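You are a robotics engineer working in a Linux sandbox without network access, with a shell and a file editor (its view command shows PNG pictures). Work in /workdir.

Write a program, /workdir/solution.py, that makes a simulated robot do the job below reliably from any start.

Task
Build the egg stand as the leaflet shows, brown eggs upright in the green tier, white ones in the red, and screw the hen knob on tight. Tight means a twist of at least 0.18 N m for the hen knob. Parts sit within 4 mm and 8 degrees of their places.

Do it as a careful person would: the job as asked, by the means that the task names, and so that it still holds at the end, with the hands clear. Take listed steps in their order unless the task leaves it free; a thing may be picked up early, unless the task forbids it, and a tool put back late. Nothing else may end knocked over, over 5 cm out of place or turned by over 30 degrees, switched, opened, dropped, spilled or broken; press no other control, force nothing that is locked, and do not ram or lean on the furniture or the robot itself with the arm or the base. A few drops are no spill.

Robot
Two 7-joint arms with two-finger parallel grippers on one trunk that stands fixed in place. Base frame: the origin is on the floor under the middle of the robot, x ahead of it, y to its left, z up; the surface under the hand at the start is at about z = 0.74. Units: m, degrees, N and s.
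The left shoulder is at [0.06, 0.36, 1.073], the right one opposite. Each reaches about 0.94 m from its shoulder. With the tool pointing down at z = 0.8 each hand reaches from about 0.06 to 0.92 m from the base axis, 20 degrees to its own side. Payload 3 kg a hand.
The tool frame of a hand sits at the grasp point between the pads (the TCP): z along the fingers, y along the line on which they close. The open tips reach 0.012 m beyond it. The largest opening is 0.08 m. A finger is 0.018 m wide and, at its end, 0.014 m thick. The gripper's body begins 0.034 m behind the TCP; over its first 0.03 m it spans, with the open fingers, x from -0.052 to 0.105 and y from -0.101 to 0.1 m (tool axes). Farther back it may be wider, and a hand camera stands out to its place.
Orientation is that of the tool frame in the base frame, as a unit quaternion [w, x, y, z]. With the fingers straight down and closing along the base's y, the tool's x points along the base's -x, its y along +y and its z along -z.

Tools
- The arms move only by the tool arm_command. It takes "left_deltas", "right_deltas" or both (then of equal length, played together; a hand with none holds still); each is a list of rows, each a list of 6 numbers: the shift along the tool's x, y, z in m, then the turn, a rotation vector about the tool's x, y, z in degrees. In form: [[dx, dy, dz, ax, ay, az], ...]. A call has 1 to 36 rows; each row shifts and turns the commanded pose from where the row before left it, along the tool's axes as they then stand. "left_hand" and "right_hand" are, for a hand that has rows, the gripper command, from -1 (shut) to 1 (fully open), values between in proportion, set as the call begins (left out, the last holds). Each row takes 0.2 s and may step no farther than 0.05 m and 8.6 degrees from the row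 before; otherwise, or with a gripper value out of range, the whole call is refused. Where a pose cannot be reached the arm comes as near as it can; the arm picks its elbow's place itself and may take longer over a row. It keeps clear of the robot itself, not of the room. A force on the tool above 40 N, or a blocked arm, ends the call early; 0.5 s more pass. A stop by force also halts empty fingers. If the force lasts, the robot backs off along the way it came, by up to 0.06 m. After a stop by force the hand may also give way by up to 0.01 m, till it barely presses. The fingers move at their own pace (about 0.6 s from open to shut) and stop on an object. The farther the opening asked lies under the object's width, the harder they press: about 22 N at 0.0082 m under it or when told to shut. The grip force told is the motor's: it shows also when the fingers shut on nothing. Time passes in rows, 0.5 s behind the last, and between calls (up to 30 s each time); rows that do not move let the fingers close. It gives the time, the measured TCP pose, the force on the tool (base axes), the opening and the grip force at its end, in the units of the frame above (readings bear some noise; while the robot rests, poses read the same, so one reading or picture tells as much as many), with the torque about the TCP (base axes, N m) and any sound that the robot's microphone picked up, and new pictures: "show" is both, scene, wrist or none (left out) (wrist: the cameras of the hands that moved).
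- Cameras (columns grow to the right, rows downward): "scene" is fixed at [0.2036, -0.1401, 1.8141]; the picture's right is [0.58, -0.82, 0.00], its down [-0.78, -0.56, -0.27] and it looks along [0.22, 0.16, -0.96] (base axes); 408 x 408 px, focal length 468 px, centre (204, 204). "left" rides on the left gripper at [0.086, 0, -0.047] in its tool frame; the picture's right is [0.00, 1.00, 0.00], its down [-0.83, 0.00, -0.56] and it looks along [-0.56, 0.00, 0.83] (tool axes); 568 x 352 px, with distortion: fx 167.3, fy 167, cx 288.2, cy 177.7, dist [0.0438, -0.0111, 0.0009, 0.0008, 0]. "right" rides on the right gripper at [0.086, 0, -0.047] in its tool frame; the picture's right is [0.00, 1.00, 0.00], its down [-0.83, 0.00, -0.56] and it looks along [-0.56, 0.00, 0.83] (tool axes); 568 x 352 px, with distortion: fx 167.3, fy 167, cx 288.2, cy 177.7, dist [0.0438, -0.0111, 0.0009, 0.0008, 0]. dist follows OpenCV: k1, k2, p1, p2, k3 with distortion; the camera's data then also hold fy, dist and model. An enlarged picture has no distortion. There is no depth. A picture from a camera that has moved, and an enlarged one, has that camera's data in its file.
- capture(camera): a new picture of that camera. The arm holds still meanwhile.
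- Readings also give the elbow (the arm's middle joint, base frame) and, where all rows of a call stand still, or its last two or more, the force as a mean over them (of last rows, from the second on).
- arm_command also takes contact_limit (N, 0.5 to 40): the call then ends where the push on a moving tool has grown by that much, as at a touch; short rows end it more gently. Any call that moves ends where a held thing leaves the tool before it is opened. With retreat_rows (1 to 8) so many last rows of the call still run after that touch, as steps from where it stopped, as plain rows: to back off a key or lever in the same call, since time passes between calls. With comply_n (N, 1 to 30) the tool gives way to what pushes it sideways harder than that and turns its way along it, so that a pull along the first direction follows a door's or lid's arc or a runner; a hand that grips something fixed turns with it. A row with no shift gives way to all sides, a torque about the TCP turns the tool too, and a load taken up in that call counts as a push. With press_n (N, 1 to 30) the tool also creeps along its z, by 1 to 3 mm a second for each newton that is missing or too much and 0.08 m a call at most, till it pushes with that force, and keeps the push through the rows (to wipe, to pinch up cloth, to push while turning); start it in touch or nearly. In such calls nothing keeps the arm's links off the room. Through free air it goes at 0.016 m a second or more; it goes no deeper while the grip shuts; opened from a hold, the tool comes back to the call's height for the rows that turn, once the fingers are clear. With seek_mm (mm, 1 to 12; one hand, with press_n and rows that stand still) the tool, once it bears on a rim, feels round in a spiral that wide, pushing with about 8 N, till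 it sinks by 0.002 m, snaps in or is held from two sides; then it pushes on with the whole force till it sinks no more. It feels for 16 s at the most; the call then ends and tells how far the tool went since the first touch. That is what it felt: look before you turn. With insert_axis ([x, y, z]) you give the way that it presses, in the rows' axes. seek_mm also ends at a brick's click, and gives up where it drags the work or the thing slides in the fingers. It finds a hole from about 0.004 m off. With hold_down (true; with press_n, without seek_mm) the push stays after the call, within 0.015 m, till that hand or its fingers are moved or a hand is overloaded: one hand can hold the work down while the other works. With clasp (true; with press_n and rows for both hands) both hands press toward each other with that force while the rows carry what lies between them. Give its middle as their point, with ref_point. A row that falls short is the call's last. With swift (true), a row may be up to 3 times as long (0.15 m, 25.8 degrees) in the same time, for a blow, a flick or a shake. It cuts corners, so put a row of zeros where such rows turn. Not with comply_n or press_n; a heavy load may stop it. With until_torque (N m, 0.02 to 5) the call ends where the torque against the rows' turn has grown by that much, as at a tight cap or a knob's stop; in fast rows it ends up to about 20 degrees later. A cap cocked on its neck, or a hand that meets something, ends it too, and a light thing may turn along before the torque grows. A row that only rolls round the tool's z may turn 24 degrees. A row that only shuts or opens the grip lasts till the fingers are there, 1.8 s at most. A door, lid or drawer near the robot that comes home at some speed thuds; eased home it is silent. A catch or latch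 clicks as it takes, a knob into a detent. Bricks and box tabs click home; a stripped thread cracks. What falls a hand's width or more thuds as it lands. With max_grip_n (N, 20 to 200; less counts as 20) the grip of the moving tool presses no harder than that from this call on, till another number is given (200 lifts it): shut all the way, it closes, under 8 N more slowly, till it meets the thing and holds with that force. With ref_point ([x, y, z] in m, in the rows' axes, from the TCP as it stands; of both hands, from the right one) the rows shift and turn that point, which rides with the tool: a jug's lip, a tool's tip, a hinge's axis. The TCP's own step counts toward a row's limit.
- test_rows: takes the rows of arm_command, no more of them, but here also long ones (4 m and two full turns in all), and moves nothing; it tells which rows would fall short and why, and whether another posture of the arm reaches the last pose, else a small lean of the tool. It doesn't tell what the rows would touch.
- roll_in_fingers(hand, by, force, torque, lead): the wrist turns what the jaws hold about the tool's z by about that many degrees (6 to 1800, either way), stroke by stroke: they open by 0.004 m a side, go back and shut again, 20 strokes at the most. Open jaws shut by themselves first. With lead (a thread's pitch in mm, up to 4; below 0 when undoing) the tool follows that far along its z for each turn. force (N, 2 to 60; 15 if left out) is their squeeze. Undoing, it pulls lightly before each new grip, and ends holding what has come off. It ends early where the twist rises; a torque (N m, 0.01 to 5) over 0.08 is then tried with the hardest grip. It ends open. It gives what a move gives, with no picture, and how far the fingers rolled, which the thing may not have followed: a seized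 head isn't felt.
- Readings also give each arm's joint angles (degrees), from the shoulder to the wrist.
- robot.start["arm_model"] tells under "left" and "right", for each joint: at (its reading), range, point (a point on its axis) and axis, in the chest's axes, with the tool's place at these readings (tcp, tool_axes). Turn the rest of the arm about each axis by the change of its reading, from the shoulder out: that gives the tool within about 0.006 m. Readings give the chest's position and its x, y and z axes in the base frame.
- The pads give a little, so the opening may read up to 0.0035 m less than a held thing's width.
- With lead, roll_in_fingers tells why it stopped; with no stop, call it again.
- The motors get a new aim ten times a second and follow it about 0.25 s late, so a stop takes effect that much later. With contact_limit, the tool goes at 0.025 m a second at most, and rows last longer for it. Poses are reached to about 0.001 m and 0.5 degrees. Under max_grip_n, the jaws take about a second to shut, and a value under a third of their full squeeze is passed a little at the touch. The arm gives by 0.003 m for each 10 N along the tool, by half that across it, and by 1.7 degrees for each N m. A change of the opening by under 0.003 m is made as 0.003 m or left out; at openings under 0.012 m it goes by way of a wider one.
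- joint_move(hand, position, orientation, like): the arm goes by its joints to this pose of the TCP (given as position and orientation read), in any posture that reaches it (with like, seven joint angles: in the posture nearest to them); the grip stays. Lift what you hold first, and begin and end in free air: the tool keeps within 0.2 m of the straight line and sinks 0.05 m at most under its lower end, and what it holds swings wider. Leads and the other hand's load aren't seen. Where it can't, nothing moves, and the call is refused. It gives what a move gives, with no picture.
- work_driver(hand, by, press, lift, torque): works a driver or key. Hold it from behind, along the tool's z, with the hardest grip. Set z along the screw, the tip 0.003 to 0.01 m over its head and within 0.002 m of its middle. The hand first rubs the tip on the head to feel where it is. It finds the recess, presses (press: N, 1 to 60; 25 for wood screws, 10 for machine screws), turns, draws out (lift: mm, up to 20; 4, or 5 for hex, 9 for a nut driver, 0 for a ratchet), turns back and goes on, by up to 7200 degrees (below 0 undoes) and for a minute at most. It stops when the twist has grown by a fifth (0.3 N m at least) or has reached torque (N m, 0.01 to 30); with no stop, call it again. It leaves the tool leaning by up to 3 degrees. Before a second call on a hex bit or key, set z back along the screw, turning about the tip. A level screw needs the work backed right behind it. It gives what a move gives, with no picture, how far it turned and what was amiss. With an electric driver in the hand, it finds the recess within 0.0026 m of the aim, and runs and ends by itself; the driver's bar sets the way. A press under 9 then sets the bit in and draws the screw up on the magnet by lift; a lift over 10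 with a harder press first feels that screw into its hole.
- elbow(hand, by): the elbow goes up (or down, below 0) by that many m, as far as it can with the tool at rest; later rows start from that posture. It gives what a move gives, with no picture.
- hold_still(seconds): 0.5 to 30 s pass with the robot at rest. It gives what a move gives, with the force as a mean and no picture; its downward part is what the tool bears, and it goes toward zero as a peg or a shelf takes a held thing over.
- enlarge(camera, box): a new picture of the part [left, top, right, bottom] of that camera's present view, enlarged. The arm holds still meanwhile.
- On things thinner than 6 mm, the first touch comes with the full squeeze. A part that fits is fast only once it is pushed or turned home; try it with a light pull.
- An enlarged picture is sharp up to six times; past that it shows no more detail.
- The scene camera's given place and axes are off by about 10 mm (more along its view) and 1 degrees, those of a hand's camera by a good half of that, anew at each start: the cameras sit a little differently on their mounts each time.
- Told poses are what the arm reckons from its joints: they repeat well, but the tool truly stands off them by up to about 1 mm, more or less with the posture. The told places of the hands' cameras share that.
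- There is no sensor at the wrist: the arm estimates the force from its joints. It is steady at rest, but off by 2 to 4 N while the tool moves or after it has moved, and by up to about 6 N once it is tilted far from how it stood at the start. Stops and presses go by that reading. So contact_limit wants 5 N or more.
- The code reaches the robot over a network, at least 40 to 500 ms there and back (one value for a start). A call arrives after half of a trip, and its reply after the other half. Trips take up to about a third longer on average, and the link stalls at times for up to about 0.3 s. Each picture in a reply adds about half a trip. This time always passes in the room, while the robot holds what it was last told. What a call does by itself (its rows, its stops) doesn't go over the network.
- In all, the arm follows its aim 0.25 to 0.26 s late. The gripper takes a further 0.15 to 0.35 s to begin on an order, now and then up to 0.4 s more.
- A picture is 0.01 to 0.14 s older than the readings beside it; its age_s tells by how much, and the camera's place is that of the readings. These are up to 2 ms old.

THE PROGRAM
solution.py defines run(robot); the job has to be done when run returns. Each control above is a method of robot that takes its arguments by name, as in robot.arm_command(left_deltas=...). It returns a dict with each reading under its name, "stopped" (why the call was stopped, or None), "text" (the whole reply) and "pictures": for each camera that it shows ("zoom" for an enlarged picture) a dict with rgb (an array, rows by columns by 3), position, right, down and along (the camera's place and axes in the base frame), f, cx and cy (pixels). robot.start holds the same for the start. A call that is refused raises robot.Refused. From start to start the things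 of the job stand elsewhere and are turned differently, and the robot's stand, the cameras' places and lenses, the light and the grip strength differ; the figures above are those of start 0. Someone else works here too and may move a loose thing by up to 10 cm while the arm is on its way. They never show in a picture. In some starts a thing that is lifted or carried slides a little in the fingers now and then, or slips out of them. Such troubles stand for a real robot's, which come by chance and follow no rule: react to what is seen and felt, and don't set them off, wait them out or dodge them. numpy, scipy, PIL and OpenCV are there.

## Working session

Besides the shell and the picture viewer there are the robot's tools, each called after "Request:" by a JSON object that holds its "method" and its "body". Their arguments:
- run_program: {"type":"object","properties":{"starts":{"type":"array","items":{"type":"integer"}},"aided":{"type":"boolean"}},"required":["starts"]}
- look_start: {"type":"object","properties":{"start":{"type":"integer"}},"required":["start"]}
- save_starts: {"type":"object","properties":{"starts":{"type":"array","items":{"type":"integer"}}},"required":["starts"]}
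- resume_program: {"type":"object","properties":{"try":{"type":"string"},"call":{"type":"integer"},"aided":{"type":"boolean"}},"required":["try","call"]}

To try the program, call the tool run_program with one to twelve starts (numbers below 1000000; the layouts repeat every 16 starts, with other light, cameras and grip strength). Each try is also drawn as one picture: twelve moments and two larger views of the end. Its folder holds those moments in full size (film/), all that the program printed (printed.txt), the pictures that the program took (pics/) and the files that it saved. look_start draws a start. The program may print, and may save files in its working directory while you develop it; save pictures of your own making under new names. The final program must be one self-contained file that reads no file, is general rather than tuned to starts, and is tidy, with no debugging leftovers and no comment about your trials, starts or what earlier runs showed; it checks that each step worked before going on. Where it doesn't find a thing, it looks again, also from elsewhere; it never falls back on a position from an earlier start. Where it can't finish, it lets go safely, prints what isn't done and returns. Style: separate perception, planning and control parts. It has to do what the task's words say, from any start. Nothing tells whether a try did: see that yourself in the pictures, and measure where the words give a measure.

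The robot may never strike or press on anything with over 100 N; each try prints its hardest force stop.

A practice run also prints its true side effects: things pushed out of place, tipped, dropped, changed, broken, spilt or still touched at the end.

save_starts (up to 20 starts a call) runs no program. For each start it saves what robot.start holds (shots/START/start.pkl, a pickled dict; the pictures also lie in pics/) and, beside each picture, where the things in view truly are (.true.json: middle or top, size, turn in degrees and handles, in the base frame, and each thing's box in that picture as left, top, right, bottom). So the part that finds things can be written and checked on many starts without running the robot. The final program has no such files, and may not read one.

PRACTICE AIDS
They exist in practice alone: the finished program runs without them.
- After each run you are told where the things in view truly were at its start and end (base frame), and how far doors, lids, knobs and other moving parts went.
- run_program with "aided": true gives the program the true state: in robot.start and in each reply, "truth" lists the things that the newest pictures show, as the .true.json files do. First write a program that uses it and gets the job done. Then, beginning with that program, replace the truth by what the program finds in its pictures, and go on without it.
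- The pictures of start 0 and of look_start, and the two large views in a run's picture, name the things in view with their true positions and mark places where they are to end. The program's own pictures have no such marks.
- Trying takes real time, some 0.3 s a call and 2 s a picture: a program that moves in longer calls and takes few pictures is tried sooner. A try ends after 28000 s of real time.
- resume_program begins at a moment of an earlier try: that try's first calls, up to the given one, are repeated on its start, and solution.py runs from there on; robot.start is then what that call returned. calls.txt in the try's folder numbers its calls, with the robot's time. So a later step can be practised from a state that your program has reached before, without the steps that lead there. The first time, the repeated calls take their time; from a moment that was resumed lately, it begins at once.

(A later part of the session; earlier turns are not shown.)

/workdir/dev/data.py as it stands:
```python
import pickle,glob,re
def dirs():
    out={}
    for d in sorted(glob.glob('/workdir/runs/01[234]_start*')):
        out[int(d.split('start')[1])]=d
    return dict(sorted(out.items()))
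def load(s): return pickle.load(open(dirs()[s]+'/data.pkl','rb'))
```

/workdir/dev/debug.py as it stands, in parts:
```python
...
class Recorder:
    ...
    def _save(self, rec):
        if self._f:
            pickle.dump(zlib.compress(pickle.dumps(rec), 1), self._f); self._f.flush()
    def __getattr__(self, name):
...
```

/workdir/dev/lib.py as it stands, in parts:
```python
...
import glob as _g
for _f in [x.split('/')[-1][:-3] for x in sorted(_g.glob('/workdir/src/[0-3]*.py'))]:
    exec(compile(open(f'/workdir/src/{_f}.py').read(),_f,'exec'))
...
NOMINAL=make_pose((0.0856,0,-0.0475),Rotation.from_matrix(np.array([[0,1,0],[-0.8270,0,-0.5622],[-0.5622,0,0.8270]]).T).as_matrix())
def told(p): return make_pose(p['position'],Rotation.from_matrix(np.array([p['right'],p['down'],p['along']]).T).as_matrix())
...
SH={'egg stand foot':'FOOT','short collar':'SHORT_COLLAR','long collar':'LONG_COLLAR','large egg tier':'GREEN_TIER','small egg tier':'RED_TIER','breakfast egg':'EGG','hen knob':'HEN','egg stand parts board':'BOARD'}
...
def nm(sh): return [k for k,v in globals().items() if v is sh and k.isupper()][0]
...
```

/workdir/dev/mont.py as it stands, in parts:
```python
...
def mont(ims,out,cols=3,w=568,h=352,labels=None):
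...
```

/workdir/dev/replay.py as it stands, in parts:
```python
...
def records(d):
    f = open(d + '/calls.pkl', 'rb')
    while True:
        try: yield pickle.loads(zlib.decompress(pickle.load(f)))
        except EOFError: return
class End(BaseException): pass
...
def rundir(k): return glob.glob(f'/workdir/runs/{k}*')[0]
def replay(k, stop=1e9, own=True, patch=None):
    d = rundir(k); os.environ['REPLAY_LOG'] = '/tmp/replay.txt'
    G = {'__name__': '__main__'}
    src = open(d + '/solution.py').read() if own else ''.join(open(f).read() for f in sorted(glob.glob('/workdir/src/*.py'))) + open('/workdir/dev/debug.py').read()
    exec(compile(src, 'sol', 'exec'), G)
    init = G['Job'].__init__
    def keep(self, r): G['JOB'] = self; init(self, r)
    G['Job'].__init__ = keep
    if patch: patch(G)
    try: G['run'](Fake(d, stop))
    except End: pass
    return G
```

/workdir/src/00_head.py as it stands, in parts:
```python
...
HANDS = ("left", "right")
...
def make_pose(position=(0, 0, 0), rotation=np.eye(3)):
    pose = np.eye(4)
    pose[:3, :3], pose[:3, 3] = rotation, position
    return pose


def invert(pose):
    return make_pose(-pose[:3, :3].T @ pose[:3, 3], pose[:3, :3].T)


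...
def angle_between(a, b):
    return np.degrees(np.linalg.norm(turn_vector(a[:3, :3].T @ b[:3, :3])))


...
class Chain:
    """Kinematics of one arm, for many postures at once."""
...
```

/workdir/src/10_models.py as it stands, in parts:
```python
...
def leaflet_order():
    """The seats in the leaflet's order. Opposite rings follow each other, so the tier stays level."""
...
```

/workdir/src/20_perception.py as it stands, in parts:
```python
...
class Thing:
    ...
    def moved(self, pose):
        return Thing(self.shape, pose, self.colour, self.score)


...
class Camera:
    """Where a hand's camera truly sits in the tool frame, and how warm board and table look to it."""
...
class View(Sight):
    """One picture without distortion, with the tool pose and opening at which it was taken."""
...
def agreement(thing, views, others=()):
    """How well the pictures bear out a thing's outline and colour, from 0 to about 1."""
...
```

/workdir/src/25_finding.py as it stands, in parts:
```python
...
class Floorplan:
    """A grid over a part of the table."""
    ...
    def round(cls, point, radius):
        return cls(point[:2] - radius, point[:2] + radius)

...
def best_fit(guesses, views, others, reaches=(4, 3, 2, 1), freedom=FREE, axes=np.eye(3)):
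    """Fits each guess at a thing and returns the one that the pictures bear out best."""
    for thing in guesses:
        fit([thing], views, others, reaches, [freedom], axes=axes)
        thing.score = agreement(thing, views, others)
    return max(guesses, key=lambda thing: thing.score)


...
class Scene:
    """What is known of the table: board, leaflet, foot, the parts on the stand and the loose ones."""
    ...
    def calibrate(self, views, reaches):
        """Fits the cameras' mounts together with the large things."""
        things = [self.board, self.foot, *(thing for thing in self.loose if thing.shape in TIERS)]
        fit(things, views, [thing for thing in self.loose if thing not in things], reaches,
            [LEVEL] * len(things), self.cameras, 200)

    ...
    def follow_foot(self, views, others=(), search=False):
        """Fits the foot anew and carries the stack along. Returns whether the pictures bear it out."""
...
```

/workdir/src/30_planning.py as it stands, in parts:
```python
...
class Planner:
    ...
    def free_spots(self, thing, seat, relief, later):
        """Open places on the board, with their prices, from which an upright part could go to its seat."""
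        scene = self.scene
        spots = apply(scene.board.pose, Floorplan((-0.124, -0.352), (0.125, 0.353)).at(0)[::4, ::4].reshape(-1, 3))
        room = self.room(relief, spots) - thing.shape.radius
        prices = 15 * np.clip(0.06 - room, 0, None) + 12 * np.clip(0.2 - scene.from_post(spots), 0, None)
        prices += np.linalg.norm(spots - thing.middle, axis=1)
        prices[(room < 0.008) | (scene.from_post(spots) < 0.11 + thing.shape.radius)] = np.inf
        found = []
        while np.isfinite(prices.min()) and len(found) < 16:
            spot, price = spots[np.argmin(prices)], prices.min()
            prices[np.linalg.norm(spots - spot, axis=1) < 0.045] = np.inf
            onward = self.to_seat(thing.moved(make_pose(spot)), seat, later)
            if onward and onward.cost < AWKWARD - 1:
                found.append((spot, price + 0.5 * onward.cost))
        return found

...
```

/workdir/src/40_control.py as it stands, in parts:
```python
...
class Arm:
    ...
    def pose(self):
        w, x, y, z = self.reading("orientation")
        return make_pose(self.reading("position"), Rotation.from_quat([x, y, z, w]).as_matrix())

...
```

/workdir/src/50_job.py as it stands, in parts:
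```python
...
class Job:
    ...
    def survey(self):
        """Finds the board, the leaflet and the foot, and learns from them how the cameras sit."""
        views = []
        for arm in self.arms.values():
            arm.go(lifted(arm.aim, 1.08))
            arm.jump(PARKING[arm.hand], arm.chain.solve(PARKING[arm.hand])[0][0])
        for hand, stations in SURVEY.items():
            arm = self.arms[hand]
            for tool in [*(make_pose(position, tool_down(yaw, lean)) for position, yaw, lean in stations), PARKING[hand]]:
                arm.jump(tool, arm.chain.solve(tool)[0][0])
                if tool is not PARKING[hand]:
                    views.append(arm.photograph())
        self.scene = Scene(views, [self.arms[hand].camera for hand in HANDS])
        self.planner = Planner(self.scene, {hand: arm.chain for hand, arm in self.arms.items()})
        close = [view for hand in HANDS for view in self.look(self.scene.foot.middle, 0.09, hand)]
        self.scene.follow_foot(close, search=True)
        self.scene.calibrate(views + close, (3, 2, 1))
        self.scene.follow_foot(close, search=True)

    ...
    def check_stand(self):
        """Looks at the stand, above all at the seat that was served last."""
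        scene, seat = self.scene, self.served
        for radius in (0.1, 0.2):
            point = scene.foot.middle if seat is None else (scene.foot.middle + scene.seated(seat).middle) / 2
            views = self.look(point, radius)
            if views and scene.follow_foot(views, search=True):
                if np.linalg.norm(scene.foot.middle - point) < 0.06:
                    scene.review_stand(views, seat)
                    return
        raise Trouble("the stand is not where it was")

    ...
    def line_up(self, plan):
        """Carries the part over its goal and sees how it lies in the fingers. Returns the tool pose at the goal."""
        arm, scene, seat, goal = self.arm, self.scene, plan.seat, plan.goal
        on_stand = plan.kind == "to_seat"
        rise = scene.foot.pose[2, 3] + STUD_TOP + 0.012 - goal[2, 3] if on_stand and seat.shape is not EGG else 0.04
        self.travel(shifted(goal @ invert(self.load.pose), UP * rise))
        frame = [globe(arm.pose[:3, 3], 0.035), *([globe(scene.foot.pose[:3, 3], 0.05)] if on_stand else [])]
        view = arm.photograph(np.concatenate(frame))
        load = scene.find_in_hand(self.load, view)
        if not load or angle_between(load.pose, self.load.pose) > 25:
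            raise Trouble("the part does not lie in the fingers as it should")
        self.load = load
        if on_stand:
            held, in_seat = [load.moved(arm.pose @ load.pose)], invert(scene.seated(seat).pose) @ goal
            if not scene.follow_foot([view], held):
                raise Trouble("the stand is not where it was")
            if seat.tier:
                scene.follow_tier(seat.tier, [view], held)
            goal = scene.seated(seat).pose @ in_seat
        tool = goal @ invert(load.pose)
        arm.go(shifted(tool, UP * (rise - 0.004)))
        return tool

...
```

```bash
cd /workdir; grep -v "arm_ \|=== \|decide" runs/015_start0/log.txt | cut -c1-170 | sed 's/np.float64//g' | awk '{ $2=""; print }' | head -130 | cut -c1-150 | grep -v "^\S* *anew" 
```

```text
[35  foot True foot: [562.2 136.8 826.7] t0.0 s0.69 ERR[ 1.2 0.8 -0.3] tt0 dyaw0.6 yaw-20.4
[35  foot True foot: [561.3 136.4 827.1] t0.0 s0.73 ERR[0.3 0.4 0.1] tt0 dyaw-0.1 yaw-21.1
[35  surveyed foot: [561.3 136.4 827.1] t0.0 s0.73 ERR[0.3 0.4 0.1] tt0 dyaw-0.1 yaw-21.1 cpu3
[35  search False
[74  found 13 stack 0 [('egg:w', (0.68))]
[81  confirm True short_collar:b [350.4 291.9 758. ] t0.0 s0.84 ERR[0.4 0.9 0. ] tt0
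[88  in hand shift[ 0.4 -0.1 0.1] turn0.2 short_collar:b [561.2 136.1 926.1] t0.1 s0.73 ERR[0.2 0.1 0.1] tt0
[88  foot True foot: [561.4 136.3 827.1] t0.0 s0.84 ERR[0.4 0.3 0.1] tt0 dyaw-0.1 yaw-21.1
[98  foot True foot: [561.9 136.1 827.2] t0.0 s0.75 ERR[0.9 0.1 0.2] tt0 dyaw0.1 yaw-20.9
[98  seated? lower short collar True off[0. 0. 0.2] short_collar:b [562. 136.2 776.6] t0.6 s0.83 ERR[1. 0.2 0.6] tt0
[98  search False
[139  found 12 stack 1 []
[145  confirm False green_tier:g [539.9 400.4 761. ] t0.0 s0.81 ERR[-0.1 0.4 0. ] tt0 dyaw0.1
[145  !!! TROUBLE the part is not where it was
[150  foot True foot: [560.9 136.1 827.2] t0.0 s0.75 ERR[-0.1 0.1 0.2] tt0 dyaw0.1 yaw-20.9
[150  seated? lower short collar True off[ 0.2 0. -1.1] short_collar:b [561.1 136.2 775.2] t0.8 s0.81 ERR[ 0.1 0.2 -0.8] tt0
[150  search False
[188  found 12 stack 1 [('egg:w', (0.67)), ('egg:w', (0.63))]
[196  confirm True green_tier:g [540. 400.2 761. ] t0.0 s0.79 ERR[0. 0.2 0. ] tt0 dyaw0.1
[203  in hand shift[ 1.5 0.2 -0.8] turn0.1 green_tier:g [561.9 137.7 931.1] t0.1 s0.82 ERR[0.9 1.7 1.1] tt0 dyaw0.5
[203  foot True foot: [561.2 136.9 827.2] t0.0 s0.73 ERR[0.2 0.9 0.2] tt0 dyaw0.1 yaw-20.9
[213  foot True foot: [560.9 136.3 827.2] t0.0 s0.58 ERR[-0.1 0.3 0.2] tt0 dyaw0.1 yaw-20.9
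[213  seated? green tier True off[ 0.4 -0.2 -1. ] green_tier:g [561.3 136.1 796.4] t0.4 s0.84 ERR[ 0.3 0.1 -0.6] tt0 dyaw0.1
[213  search False
[229  found 12 stack 2 [('egg:w', (0.67)), ('hen:w', (0.7))]
[238  confirm True egg:b [432.4 130.7 777. ] t0.0 s0.89 ERR[0.4 0.7 0. ] tt0
[245  in hand shift[-0.1 -0.1 0.2] turn0.0 egg:b [621. 113.3 850.9] t0.2 s0.75 ERR[1. 0.3 0.9] tt0
[245  foot False foot: [560.9 136.3 827.2] t0.0 s0.58 ERR[-0.1 0.3 0.2] tt0 dyaw0.1 yaw-20.9
[245  !!! TROUBLE the stand is not where it was
[255  foot True foot: [561.3 136.9 827.2] t0.0 s0.80 ERR[0.3 0.9 0.2] tt0 dyaw0.1 yaw-20.9
[255  tier green_tier:g [561.8 136.6 796.9] t0.2 s0.84 ERR[ 0.8 0.6 -0.1] tt0 dyaw0.2 twist0.1
[261  confirm True egg:b [432.9 131.2 777. ] t0.0 s0.90 ERR[0.9 0.2 0. ] tt0
[268  in hand shift[ 0.5 -0.3 0.3] turn0.3 egg:b [621.3 113.4 850.6] t0.4 s0.69 ERR[1.3 0.4 0.6] tt0
[268  foot True foot: [561.3 136.2 827.2] t0.0 s0.57 ERR[0.3 0.2 0.2] tt0 dyaw0.1 yaw-20.9
[268  tier green_tier:g [561.8 135.9 798. ] t0.1 s0.84 ERR[ 0.8 -0.1 1. ] tt0 dyaw0.0 twist-0.1
[278  foot True foot: [561.5 136.5 827.2] t0.0 s0.78 ERR[0.5 0.5 0.2] tt0 dyaw0.1 yaw-20.9
[278  tier green_tier:g [561.6 136.2 797.7] t1.6 s0.84 ERR[0.6 0.2 0.7] tt2 dyaw0.1 twist-0.0
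[278  seated? brown egg True off[ 0.5 -0.4 -1.7] egg:b [621.7 113.2 808. ] t1.3 s0.88 ERR[ 0.7 0.2 -0. ] tt1
[286  confirm True egg:b [ 506.4 -114.1 781.6] t2.7 s0.74 ERR[1.4 0.9 0.6] tt0
[293  in hand shift[ 1. -0.1 -0. ] turn0.2 egg:b [502.8 159.9 849.8] t0.2 s0.76 ERR[-0.2 -0.1 -1.2] tt1
[293  foot True foot: [562.5 136.7 827.2] t0.0 s0.62 ERR[1.5 0.7 0.2] tt0 dyaw0.1 yaw-20.9
[293  tier green_tier:g [562.5 136.5 797.3] t2.4 s0.84 ERR[1.5 0.5 0.3] tt2 dyaw0.1 twist-0.0
[303  foot True foot: [561.5 136.6 827.2] t0.0 s0.74 ERR[0.5 0.6 0.2] tt0 dyaw0.1 yaw-20.9
[303  tier green_tier:g [562. 136.8 796.8] t0.2 s0.84 ERR[ 0. 0.8 -0.2] tt0 dyaw0.2 twist-0.9
[303  seated? brown egg True off[ 0.8 0.1 -1.2] egg:b [621.8 113. 808.5] t0.7 s0.88 ERR[ 0.8 1. -0.5] tt0
[303  seated? brown egg True off[ 0.1 0.3 -0.8] egg:b [502.2 160.6 808.8] t1.7 s0.89 ERR[ 0.2 0.6 -0.2] tt2
[311  confirm True egg:b [ 674.7 -101.5 768. ] t0.0 s0.89 ERR[0.7 0.5 0. ] tt0
[318  in hand shift[ 0.1 -0.3 0.3] turn0.5 egg:b [586.2 196.3 850.2] t0.4 s0.75 ERR[0.2 1.3 0.2] tt0
[318  foot True foot: [561.6 136.6 827.2] t0.0 s0.59 ERR[0.6 0.6 0.2] tt0 dyaw0.1 yaw-20.9
[318  tier green_tier:g [562.5 136.7 797.2] t0.3 s0.84 ERR[0.5 0.7 0.2] tt0 dyaw-0.0 twist-1.2
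[330  foot True foot: [561.8 136.3 827.2] t0.0 s0.79 ERR[0.8 0.3 0.2] tt0 dyaw0.1 yaw-20.9
[330  tier green_tier:g [562.2 136.7 797. ] t0.4 s0.84 ERR[0.2 0.7 0. ] tt0 dyaw0.0 twist-1.1
[330  seated? brown egg True off[ 0.1 0.4 -0.4] egg:b [502.6 160.7 809.3] t0.6 s0.84 ERR[0.6 0.7 0.3] tt2
[330  seated? brown egg True off[ 0.5 0.4 -1.3] egg:b [586.2 196. 808.4] t1.0 s0.88 ERR[0.2 0. 0.4] tt0
[338  confirm True egg:b [ 343.8 -181.7 777. ] t0.0 s0.88 ERR[-0.2 0.3 0. ] tt0
[345  in hand shift[0.2 0. 0.4] turn0.2 egg:b [538.5 77.1 850.2] t0.2 s0.76 ERR[0.5 0.1 0.2] tt0
[345  foot True foot: [561.5 137.3 827.2] t0.0 s0.64 ERR[0.5 1.3 0.2] tt0 dyaw0.1 yaw-20.9
[345  tier green_tier:g [561.9 137.7 797.7] t0.5 s0.84 ERR[-0.1 1.7 0.7] tt1 dyaw0.3 twist-0.8
[355  foot True foot: [560.8 136.5 827.2] t0.0 s0.65 ERR[-0.2 0.5 0.2] tt0 dyaw0.1 yaw-20.9
[355  tier green_tier:g [561.4 137. 795.7] t0.4 s0.84 ERR[-0.6 1. -1.3] tt0 dyaw0.3 twist-0.8
[355  seated? brown egg True off[ 0.5 0.2 -2.2] egg:b [620.8 113.1 807.4] t1.3 s0.77 ERR[-0.2 1.1 -1.6] tt0
[355  seated? brown egg True off[ 0.1 0.5 -1.7] egg:b [501.4 160.7 807.9] t2.6 s0.79 ERR[-0.6 0.7 -1.1] tt2
[355  seated? brown egg True off[ 0.9 0.6 -3. ] egg:b [585.3 196.6 806.6] t2.2 s0.76 ERR[ 0.3 0.6 -2.4] tt1
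[355  seated? brown egg True off[-0. 0.1 -1.6] egg:b [537.1 77.1 808.1] t3.1 s0.73 ERR[-0.9 0.1 -0.9] tt0
[361  confirm True long_collar:b [529.9 260.7 769. ] t0.0 s0.82 ERR[-0.1 0.7 0. ] tt0
[368  in hand shift[ 0.2 -0. 0.1] turn0.1 long_collar:b [560.9 136.9 938.4] t0.4 s0.75 ERR[-0.1 0.9 0.4] tt0
[368  foot True foot: [560.8 137. 827.2] t0.0 s0.71 ERR[-0.2 1. 0.2] tt0 dyaw0.1 yaw-20.9
[378  foot True foot: [560.4 135.6 827.2] t0.0 s0.51 ERR[-0.6 -0.4 0.2] tt0 dyaw0.1 yaw-20.9
[378  tier green_tier:g [561.4 136.7 796.6] t0.6 s0.84 ERR[-0.6 0.7 -0.4] tt0 dyaw0.1 twist-1.0
[378  seated? brown egg True off[ 1.4 1.5 -0.9] egg:b [621.1 113.2 808.8] t1.6 s0.82 ERR[ 0.1 1.2 -0.2] tt0
[378  seated? brown egg True off[ 0.9 1.5 -0.3] egg:b [501.9 161. 809.4] t0.7 s0.81 ERR[-0.1 1. 0.4] tt2
[378  seated? brown egg True off[ 1.1 1.3 -1.4] egg:b [585.3 196.2 808.3] t1.4 s0.81 ERR[ 0.3 0.2 -0.7] tt1
[378  seated? brown egg True off[ 1.3 1.4 -0.4] egg:b [537.8 77.6 809.3] t1.4 s0.80 ERR[-0.2 0.6 0.3] tt0
[378  seated? long collar True off[ 0.3 1.4 -0.5] long_collar:b [560.7 137. 828.9] t0.2 s0.81 ERR[-0.3 -0. -0.1] tt0
[384  confirm False red_tier:r [386.1 400.5 761. ] t0.0 s0.80 ERR[1.1 0.5 0. ] tt0 dyaw0.2
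[384  !!! TROUBLE the part is not where it was
[389  foot True foot: [560.4 136.7 827.2] t0.0 s0.66 ERR[-0.6 0.7 0.2] tt0 dyaw0.1 yaw-20.9
[389  tier green_tier:g [561.4 137.1 796.3] t0.6 s0.84 ERR[-0.6 1.1 -0.7] tt0 dyaw0.0 twist-1.1
[389  seated? brown egg True off[ 1.1 0.2 -1.6] egg:b [620.8 113. 808.1] t1.0 s0.87 ERR[-0.2 1. -0.9] tt0
[389  seated? brown egg True off[ 0.5 0.2 -0.8] egg:b [501.6 160.8 808.9] t1.4 s0.84 ERR[-0.4 0.8 -0.1] tt2
[389  seated? brown egg True off[ 0.8 0.1 -2.2] egg:b [585.1 196.1 807.5] t1.4 s0.81 ERR[ 0.1 0.1 -1.5] tt1
[389  seated? brown egg True off[ 0.9 -0.1 -1.4] egg:b [537.4 77.2 808.2] t0.6 s0.89 ERR[-0.6 0.2 -0.8] tt0
[389  seated? long collar True off[-0. 0.4 -1.2] long_collar:b [560.4 137.1 828.2] t0.5 s0.82 ERR[-0.6 0.1 -0.8] tt0
[395  confirm True red_tier:r [385. 400.1 761. ] t0.0 s0.79 ERR[0. 0.1 0. ] tt0 dyaw0.3
[402  in hand shift[ 1.2 -0.1 -0.1] turn0.2 red_tier:r [561.1 137.7 929.1] t0.1 s0.80 ERR[1.1 0.7 0.1] tt0 dyaw0.2
[402  foot True foot: [561.4 136.5 827.2] t0.0 s0.73 ERR[0.4 0.5 0.2] tt0 dyaw0.1 yaw-20.9
[412  foot True foot: [560.6 136.2 827.2] t0.0 s0.66 ERR[-0.4 0.2 0.2] tt0 dyaw0.1 yaw-20.9
[412  tier green_tier:g [561.5 136.9 796.3] t0.8 s0.84 ERR[-0.5 0.9 -0.7] tt0 dyaw-0.2 twist-1.3
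[412  seated? red tier True off[ 0.6 -0. -0.7] red_tier:r [561.2 136.2 860.6] t0.2 s0.79 ERR[-0.8 0.2 -0.4] tt0 dyaw0.2
[420  confirm True egg:w [622.8 0.4 777.4] t0.0 s0.81 ERR[0.8 0.4 0.4] tt0
[427  in hand None
[427  !!! TROUBLE the part does not lie in the fingers as it should
[437  foot True foot: [561.6 136.3 827.2] t0.0 s0.75 ERR[0.6 0.3 0.2] tt0 dyaw0.1 yaw-20.9
[437  tier green_tier:g [562.3 136.6 797.1] t0.6 s0.84 ERR[0.3 0.6 0.1] tt0 dyaw0.1 twist-1.0
[437  tier red_tier:r [562.1 136. 861.3] t0.1 s0.79 ERR[ 0.1 -0. 0.3] tt0 dyaw0.0 twist-0.1
[444  confirm False egg:w [622.9 0.5 776.9] t0.0 s0.82 ERR[ 0.9 0.5 -0.1] tt0
[444  !!! TROUBLE the part is not where it was
[449  foot True foot: [561.4 136.4 827.2] t0.0 s0.75 ERR[0.4 0.4 0.2] tt0 dyaw0.1 yaw-20.9
[449  tier green_tier:g [562. 136.7 797.5] t0.2 s0.84 ERR[0. 0.7 0.5] tt0 dyaw0.3 twist-0.8
[449  tier red_tier:r [562. 136.2 861.3] t0.2 s0.79 ERR[0. 0.2 0.3] tt0 dyaw0.0 twist-0.1
[456  confirm False egg:w [623.2 -0.6 778.3] t0.0 s0.67 ERR[ 1.2 -0.6 1.3] tt0
[456  !!! TROUBLE the part is not where it was
[461  foot True foot: [561.5 136.6 827.2] t0.0 s0.74 ERR[0.5 0.6 0.2] tt0 dyaw0.1 yaw-20.9
[461  tier green_tier:g [562.1 136.8 797.3] t0.0 s0.84 ERR[0.1 0.8 0.3] tt0 dyaw0.2 twist-0.9
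[461  tier red_tier:r [562.1 136.3 861.2] t0.1 s0.79 ERR[0.1 0.3 0.2] tt0 dyaw-0.0 twist-0.1
[468  confirm False egg:w [623.3 1. 776.8] t0.0 s0.87 ERR[ 1.3 1. -0.2] tt0
[468  !!! TROUBLE the part is not where it was
[473  foot True foot: [561.2 135.9 827.2] t0.0 s0.67 ERR[ 0.2 -0.1 0.2] tt0 dyaw0.1 yaw-20.9
[473  tier green_tier:g [562.1 136.1 797.4] t0.9 s0.84 ERR[0.1 0.1 0.4] tt0 dyaw0.4 twist-0.7
[473  tier red_tier:r [562.3 135.5 861. ] t0.2 s0.79 ERR[ 0.3 -0.5 0. ] tt0 dyaw0.0 twist-0.1
[480  confirm False egg:w [623.4 0.6 777.6] t0.0 s0.87 ERR[1.4 0.6 0.6] tt0
[480  !!! TROUBLE the part is not where it was
[485  foot True foot: [561.7 136.5 827.2] t0.0 s0.75 ERR[0.7 0.5 0.2] tt0 dyaw0.1 yaw-20.9
[485  tier green_tier:g [562.4 136.7 797.1] t0.6 s0.84 ERR[0.4 0.7 0.1] tt0 dyaw0.1 twist-1.0
```

```bash
cd /workdir; cat dev/mont.py; cat > dev/snap.py <<'EOF'
"""Replays a run with its own program and saves the scene and the arguments at each perception step."""
import sys, pickle, copy, os
sys.path.insert(0,'/workdir/dev')
from replay import *
import numpy as np
def snap(k):
    out=[]
    def patch(G):
        shapes={id(v):n for n,v in G.items() if isinstance(v,G['Shape'])}
        def th(t): return t and (shapes[id(t.shape)],t.pose.copy(),t.colour,t.score)
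        init=G['View'].__init__
        def vinit(self,picture,camera,tool,opening):
            self.n=G['_S']['n']; init(self,picture,camera,tool,opening)
        G['View'].__init__=vinit
        def enc(S,a):
            if isinstance(a,G['View']): return ('view',a.n,S.cameras.index(a.camera),a.tool.copy(),a.opening)
            if isinstance(a,G['Thing']): return ('loose',S.loose.index(a)) if a in S.loose else ('thing',th(a))
            if isinstance(a,G['Seat']): return ('seat',S.seats.index(a))
            if isinstance(a,G['Floorplan']): return ('plan',(a.x[0,0],a.y[0,0]),(a.x[-1,-1]+1e-4,a.y[-1,-1]+1e-4))
            if isinstance(a,(list,tuple)): return ('list',[enc(S,x) for x in a])
            return ('raw',a)
        depth=[0]
        def hook(cls,name):
            f=getattr(cls,name)
            def g(self,*a,**kw):
                S=self if cls is G['Scene'] else self.scene
                if not depth[0]:
                    out.append(dict(n=G['_S']['n'],name=name,args=[enc(S,x) for x in a],kw=kw,truth=G['_S']['truth'],
                      board=th(S.board),foot=th(S.foot),leaflet=th(S.leaflet),clutter=S.clutter,loose=[th(t) for t in S.loose],seats=[th(s.thing) for s in S.seats],
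                      cams=[(c.mount.copy(),c.doubt,c.board_warmth,c.table_warmth) for c in S.cameras]))
                depth[0]+=1
                try: return f(self,*a,**kw)
                finally: depth[0]-=1
            setattr(cls,name,g)
        for n in ('update','confirm','find_in_hand','follow_foot','follow_tier','review_stand','follow_stand'):
            if hasattr(G['Scene'],n): hook(G['Scene'],n)
        hook(G['Planner'],'decide')
    replay(k,patch=patch)
    pickle.dump(out,open(rundir(k)+'/snap.pkl','wb'))
if __name__=='__main__':
    for k in sys.argv[1:]: snap(k)
EOF
cat >> dev/lib.py <<'EOF'
import replay as _rp, functools
@functools.lru_cache(2)
def recs(k): return list(_rp.records(_rp.rundir(k)))
@functools.lru_cache(50)
def snaps(k): return pickle.load(open(_rp.rundir(k)+'/snap.pkl','rb'))
def restore(k,e):
    if isinstance(e,tuple): e=[x for x in snaps(k) if (x['n'],x['name'])==e][0]
    th=lambda t:t and Thing(globals()[t[0]],t[1].copy(),t[2],t[3])
    S=Scene.__new__(Scene); S.seats=leaflet_order(); S.board,S.foot,S.leaflet,S.clutter=th(e['board']),th(e['foot']),th(e['leaflet']),e['clutter']
    S.loose=[th(t) for t in e['loose']]; S.cameras=[Camera(m.copy(),*r) for m,*r in e['cams']]
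    for s,t in zip(S.seats,e['seats']): s.thing=th(t)
    def dec(a):
        if a[0]=='view':
            v=View(list(recs(k)[a[1]][2]['pictures'].values())[0],S.cameras[a[2]],a[3],a[4]); v.n=a[1]; return v
        return {'loose':lambda:S.loose[a[1]],'thing':lambda:th(a[1]),'seat':lambda:S.seats[a[1]],'plan':lambda:Floorplan(a[1],a[2]),'list':lambda:[dec(x) for x in a[1]],'raw':lambda:a[1]}[a[0]]()
    return S,[dec(a) for a in e['args']],e
def chains_of(k):
    st=recs(k)[0][2]; chest=make_pose(st["chest position"], np.array(st["chest axes"]).T)
    return {h:Chain(st['arm_model'][h],chest) for h in HANDS}
def err(t,truth):
    T=[x for x in truth or [] if SH.get(x['name'])==nm(t.shape)]
    if not T: return None,None
    x=min(T,key=lambda x:np.linalg.norm(x['centre']-t.middle)); return (t.middle-x['centre'])*1000,x
EOF
export OMP_NUM_THREADS=1; cd dev; time (python snap.py 015_start0 > /dev/null & python snap.py 015_start2 >/dev/null; wait)
```

```text
import sys,pickle,cv2,numpy as np,glob,os
def mont(ims,out,cols=3,w=568,h=352,labels=None):
    rows=(len(ims)+cols-1)//cols
    W=np.zeros((rows*h,cols*w,3),np.uint8)
    for i,m in enumerate(ims):
        s=min(w/m.shape[1],h/m.shape[0])
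        if abs(s-1)>0.01: m=cv2.resize(m,None,fx=s,fy=s,interpolation=cv2.INTER_AREA if s<1 else cv2.INTER_CUBIC)
        m=np.ascontiguousarray(m[:h,:w]).copy()
        if labels: cv2.putText(m,str(labels[i]),(3,14),0,0.5,(255,255,0),1)
        W[(i//cols)*h:(i//cols)*h+m.shape[0],(i%cols)*w:(i%cols)*w+m.shape[1]]=m
    cv2.imwrite(out,W[...,::-1])
if __name__=='__main__':
    d=sys.argv[1]; ims=[]
    for n in sys.argv[2:]:
        r=pickle.load(open(f'{d}/{n}.pkl','rb')); ims.append(list(r['pictures'].values())[0]['rgb'])
    mont(ims,'/workdir/dev/a.png',labels=sys.argv[2:])Traceback (most recent call last):
  File "/workdir/dev/snap.py", line 41, in <module>
    for k in sys.argv[1:]: snap(k)
                           ~~~~^^^
  File "/workdir/dev/snap.py", line 38, in snap
    replay(k,patch=patch)
    ~~~~~~^^^^^^^^^^^^^^^
  File "/workdir/dev/replay.py", line 33, in replay
    try: G['run'](Fake(d, stop))
                  ~~~~^^^^^^^^^
  File "/workdir/dev/replay.py", line 13, in __init__
    self.it = records(d); self.start = next(self.it)[2]; self.n = 0; self.stop = stop
                                       ~~~~^^^^^^^^^
  File "/workdir/dev/replay.py", line 4, in records
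    f = open(d + '/calls.pkl', 'rb')
FileNotFoundError: [Errno 2] No such file or directory: '/workdir/runs/015_start2/calls.pkl'
Traceback (most recent call last):
  File "/workdir/dev/snap.py", line 41, in <module>
    for k in sys.argv[1:]: snap(k)
                           ~~~~^^^
  File "/workdir/dev/snap.py", line 38, in snap
    replay(k,patch=patch)
    ~~~~~~^^^^^^^^^^^^^^^
  File "/workdir/dev/replay.py", line 33, in replay
    try: G['run'](Fake(d, stop))
                  ~~~~^^^^^^^^^
  File "/workdir/dev/replay.py", line 13, in __init__
    self.it = records(d); self.start = next(self.it)[2]; self.n = 0; self.stop = stop
                                       ~~~~^^^^^^^^^
  File "/workdir/dev/replay.py", line 4, in records
    f = open(d + '/calls.pkl', 'rb')
FileNotFoundError: [Errno 2] No such file or directory: '/workdir/runs/015_start0/calls.pkl'

real	0m1.295s
user	0m2.201s
sys	0m0.124s
```

```bash
cd /workdir; ls -la runs/015_start0 | head -20; ls runs/015_start0/pics | wc -l; ls runs/015_start0/pics | head -12; ls runs/015_start0/pics | tail -4; head -5 runs/015_start0/calls.txt | cut -c1-300; tail -3 runs/015_start0/printed.txt; ls -la runs/014_start25/data.pkl
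```

```text
total 1608
drwxr-xr-x  4 agent agent    4096 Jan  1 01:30 .
drwxr-xr-x 29 agent agent    4096 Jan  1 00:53 ..
-rw-r--r--  1 agent agent   20419 Jan  1  1970 calls.txt
drwxr-xr-x  2 agent agent    4096 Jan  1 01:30 film
-rw-r--r--  1 agent agent 1431447 Jan  1  1970 film.png
-rw-r--r--  1 agent agent   44463 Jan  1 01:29 log.txt
drwxr-xr-x  2 agent agent   20480 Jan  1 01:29 pics
-rw-r--r--  1 agent agent    1649 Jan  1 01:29 printed.txt
-rw-r--r--  1 agent agent  105015 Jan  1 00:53 solution.py
542
000_left.json
000_left.png
000_right.json
000_right.png
000_scene.json
000_scene.png
007_right.json
007_right.png
010_right.json
010_right.png
012_right.json
012_right.png
940_zoom.json
940_zoom.png
948_zoom.json
948_zoom.png
1 0.9 s arm_command
2 3.6 s joint_move
3 4.9 s arm_command
4 7.2 s joint_move
5 9.5 s joint_move
Trying again: the part does not lie in the fingers as it should.
Not done: white egg, white egg, white egg, white egg, upper short collar, hen knob, tightening the hen knob
calls 893 clock 1960 real 2177 cpu 215
-rw-r--r-- 1 agent agent 20955113 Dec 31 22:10 runs/014_start25/data.pkl
```

```bash
cd /workdir; python - <<'EOF'
s=open('dev/debug.py').read()
s=s.replace('''            pickle.dump(zlib.compress(pickle.dumps(rec), 1), self._f); self._f.flush()''','''            name, kw, r = rec
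            if name != "start" and isinstance(r, dict) and r.get("pictures"):
                r = {**r, "pictures": {k: {**p, "rgb": None} for k, p in r["pictures"].items()}}
            pickle.dump(zlib.compress(pickle.dumps((name, kw, r)), 1), self._f); self._f.flush()''')
open('dev/debug.py','w').write(s)
s=open('dev/replay.py').read()
s=s.replace('''    while True:
        try: yield pickle.loads(zlib.decompress(pickle.load(f)))
        except EOFError: return''','''    pics = iter(sorted((p for p in glob.glob(d + '/pics/*.png') if '/000_' not in p), key=lambda p: int(p.split('/')[-1].split('_')[0])))
    while True:
        try: rec = pickle.loads(zlib.decompress(pickle.load(f)))
        except EOFError: return
        if rec[0] != 'start' and isinstance(rec[2], dict):
            for k, p in (rec[2].get('pictures') or {}).items():
                rec[2]['pictures'][k] = Lazy(p, file=next(pics))
        yield rec
class Lazy(dict):
    def __getitem__(self, k):
        import cv2
        return cv2.imread(dict.__getitem__(self, 'file'))[..., ::-1].copy() if k == 'rgb' else dict.__getitem__(self, k)''')
open('dev/replay.py','w').write(s)
EOF
cat > dev/pic.py <<'EOF'
import sys,glob,cv2
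sys.path.insert(0,'/workdir/dev')
from mont import mont
def picmap(k):
    d=glob.glob(f'/workdir/runs/{k}*')[0]
    ns=[int(l.split()[0]) for l in open(d+'/calls.txt') if l.split()[-1] in('capture','enlarge')]
    ps=sorted((p for p in glob.glob(d+'/pics/*.png') if '/000_' not in p),key=lambda p:int(p.split('/')[-1].split('_')[0]))
    return dict(zip(ns,ps))
if __name__=='__main__':
    ims=[];lab=[]
    for a in sys.argv[1:]:
        if '_' in a: M=picmap(a); continue
        n=max(x for x in M if x<=int(a)); ims.append(cv2.imread(M[n])[...,::-1]); lab.append(n)
    mont(ims,'/workdir/dev/a.png',labels=lab,cols=3 if len(ims)>4 else 2)
EOF
python dev/pic.py 015_start0 145 384 427 444 456 245 015_start2 82 92 236
```

```text
(no output)
```

View /workdir/dev/a.png

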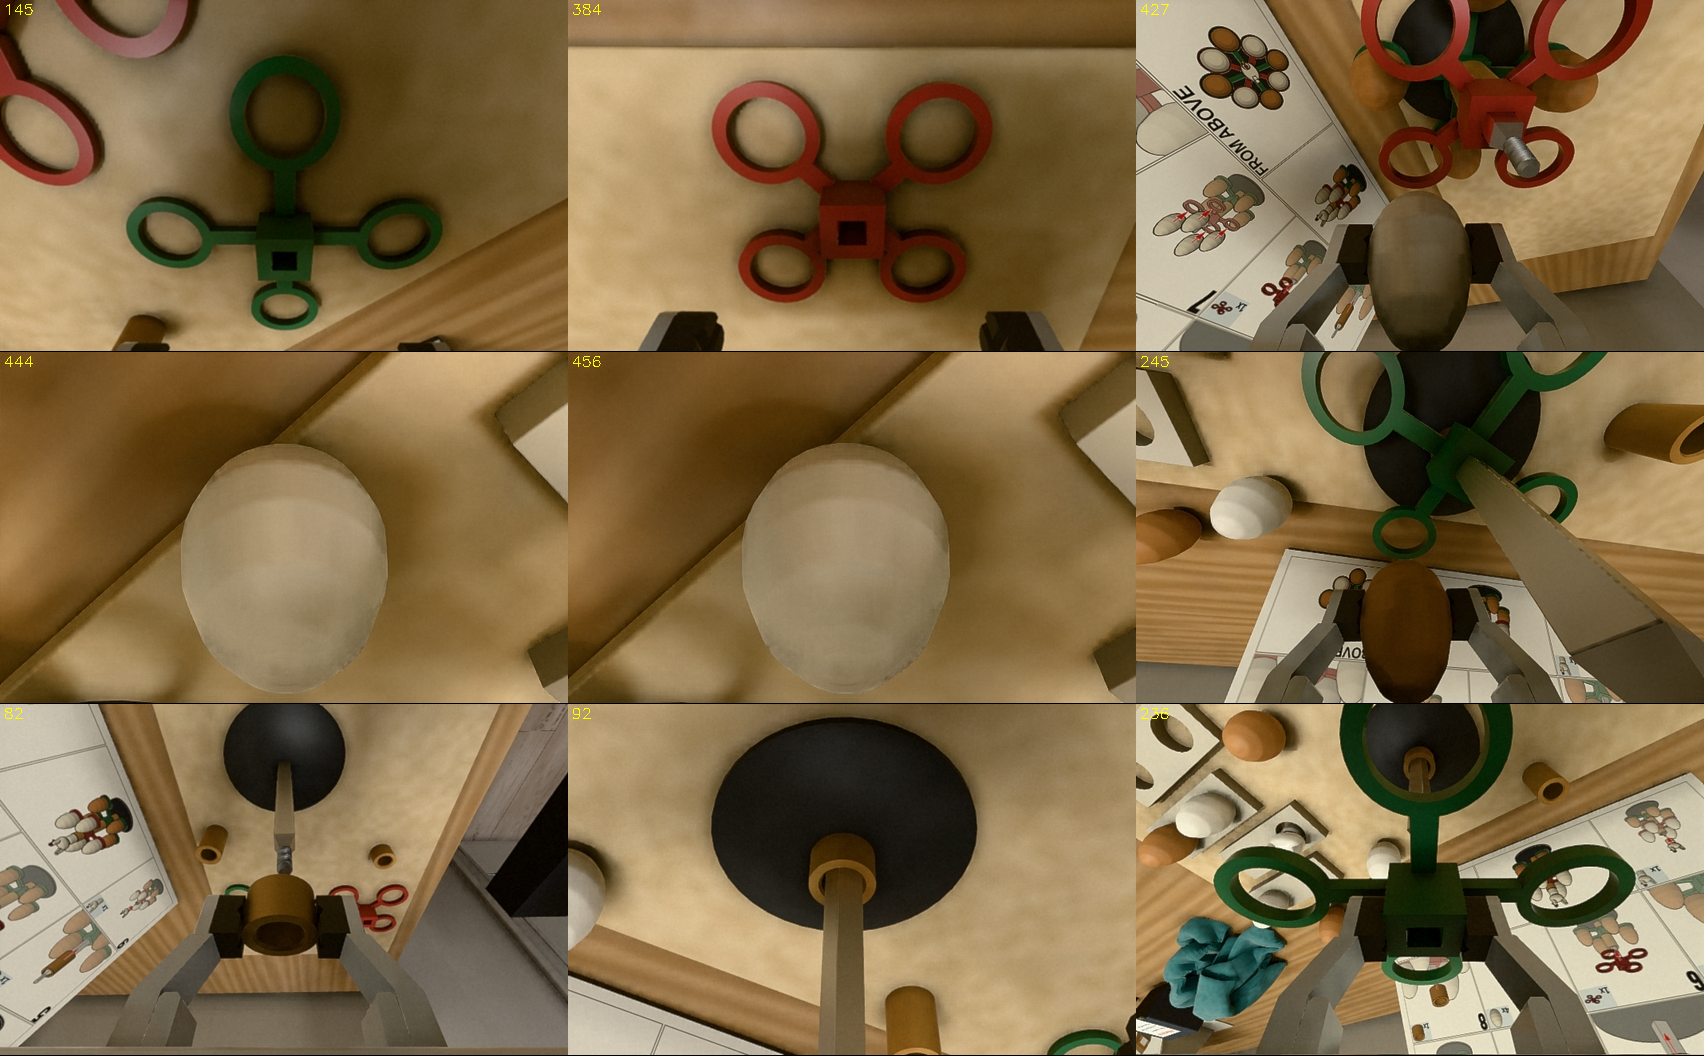

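```bash
cd /workdir; cat runs/015_start0/pics/940_zoom.json | tr -d ' \n' | cut -c1-600; echo; sed -n 140,146p runs/015_start0/calls.txt | tr '\n' ';'; cat > dev/t14.py <<'EOF'
from lib import *
from pic import picmap
import json
k='015_start0'; M=picmap(k); d=_rp.rundir(k)
st=pickle.load(open('/workdir/shots/0/start.pkl','rb'))
def pose(h):
    w,x,y,z=st[h+'_orientation']; return make_pose(st[h+'_position'],Rotation.from_quat([x,y,z,w]).as_matrix())
m0={h:invert(pose(h))@told(st['pictures'][h]) for h in HANDS}
print({h:(m0[h][:3,3]*1000) for h in HANDS})
cams={h:Camera(m0[h].copy()) for h in HANDS}
def V(n,h=None,op=0.08):
    j=json.load(open(M[n][:-3]+'json')); j['rgb']=cv2.imread(M[n])[...,::-1].copy(); h=h or M[n].split('_')[-1][:-4]
    return View(j,cams[h],told(j)@invert(m0[h]),op)
ns=sorted(M); W=[V(n) for n in ns[:10]]
S=Scene(W,[cams[h] for h in HANDS])
close=[V(n,h) for n,h in zip(ns[10:14],('left','left','right','right'))]
S.follow_foot(close,search=True); S.calibrate(W+close,(3,2,1)); print(S.foot.middle*1000)
for n,t in ((145,S.loose[0]),(196,S.loose[0]),(384,S.loose[1]),(395,S.loose[1])):
    v=V(n,'left'); b=best_fit([t.moved(t.pose)],[v],[],(3,2,1,1)); print(n,agreement(t,[v]),b.score,(b.middle-t.middle)*1000,v.tool[:3,3]*1000)
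EOF
cd dev; OMP_NUM_THREADS=1 python t14.py
```

```text
{"position":[0.6611,-0.0771,0.8837],"right":[-0.8649,-0.5021,0.0007],"down":[-0.4153,0.7162,0.5609],"along":[-0.2821,0.4847,-0.8279],"f":675.8,"cx":273.0,"cy":132.2,"age_s":0.026}

140 378.9 s joint_move;141 379.4 s enlarge;142 383.4 s joint_move;143 383.9 s enlarge;144 386.8 s joint_move;145 387.2 s enlarge;146 389.8 s arm_command;Traceback (most recent call last):
  File "/workdir/dev/t14.py", line 4, in <module>
    k='015_start0'; M=picmap(k); d=_rp.rundir(k)
                                   ^^^
NameError: name '_rp' is not defined
```

```bash
cd /workdir/dev; sed -i 's/for _f in \[x/for _f in [x/; s/^import replay as _rp, functools/import replay as RP, functools/; s/_rp\./RP./g' lib.py t14.py; OMP_NUM_THREADS=1 python t14.py
```

```text
{'left': array([ 84.8,  -0.5, -47.4]), 'right': array([ 85.5,   0. , -47.6])}
[561.79 136.38 827.26]
145 0.7223965766386197 0.8252120418428673 [-0.21 -0.45  0.16] [540.52 400.97 830.65]
196 0.7811600093454955 0.8353469826175622 [-0.08 -0.37 -0.  ] [540.69 400.85 830.66]
384 0.7529083750051851 0.7968727758545249 [-0.12 -0.35  0.06] [386.53 400.61 829.24]
395 0.6870475530332216 0.7802234006888931 [-0.17 -0.47  0.26] [385.94 400.5  829.75]
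```

```bash
cd /workdir/dev; cat > t15.py <<'EOF'
from lib import *
import glob
for s in (17,20,29):
    D=load(s)
    for h in HANDS:
        m=[invert(e['tool'])@told(e['pic']) for e in D['data'] if e['tag']!='scene' and e['hand']==h]
        p=np.array([x[:3,3]*1000 for x in m]); a=np.array([angle_between(x,NOMINAL) for x in m]); print(s,h,len(m),np.median(p,0),p.std(0),np.abs(p-np.median(p,0)).max(0),np.median(a).round(2),a.max().round(2))
r=[]
for f in glob.glob('/workdir/shots/*/start.pkl'):
    st=pickle.load(open(f,'rb'))
    for h in HANDS:
        w,x,y,z=st[h+'_orientation']; m=invert(make_pose(st[h+'_position'],Rotation.from_quat([x,y,z,w]).as_matrix()))@told(st['pictures'][h]); r.append([*m[:3,3]*1000,angle_between(m,NOMINAL)])
print(np.mean(r,0),np.std(r,0),len(r))
EOF
OMP_NUM_THREADS=1 python t15.py
```

```text
17 left 18 [ 85.91   0.63 -47.41] [0.57 0.35 0.18] [0.88 0.83 0.39] 0.09 0.18
17 right 16 [ 85.87   0.31 -47.57] [0.32 0.23 0.23] [0.78 0.44 0.54] 0.1 0.19
20 left 12 [ 86.16  -0.79 -47.55] [0.58 0.67 0.29] [1.32 1.46 0.65] 0.13 0.34
20 right 18 [ 85.95  -0.23 -47.62] [0.3  0.35 0.28] [0.67 0.55 0.5 ] 0.14 0.23
29 left 22 [ 85.91   0.52 -47.44] [0.62 0.35 0.22] [1.07 0.78 0.41] 0.09 0.21
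29 right 12 [ 85.65   0.36 -47.47] [0.35 0.24 0.21] [0.93 0.34 0.47] 0.1 0.17
[ 85.66  -0.05 -47.31   0.09] [0.76 0.55 0.84 0.05] 46
```

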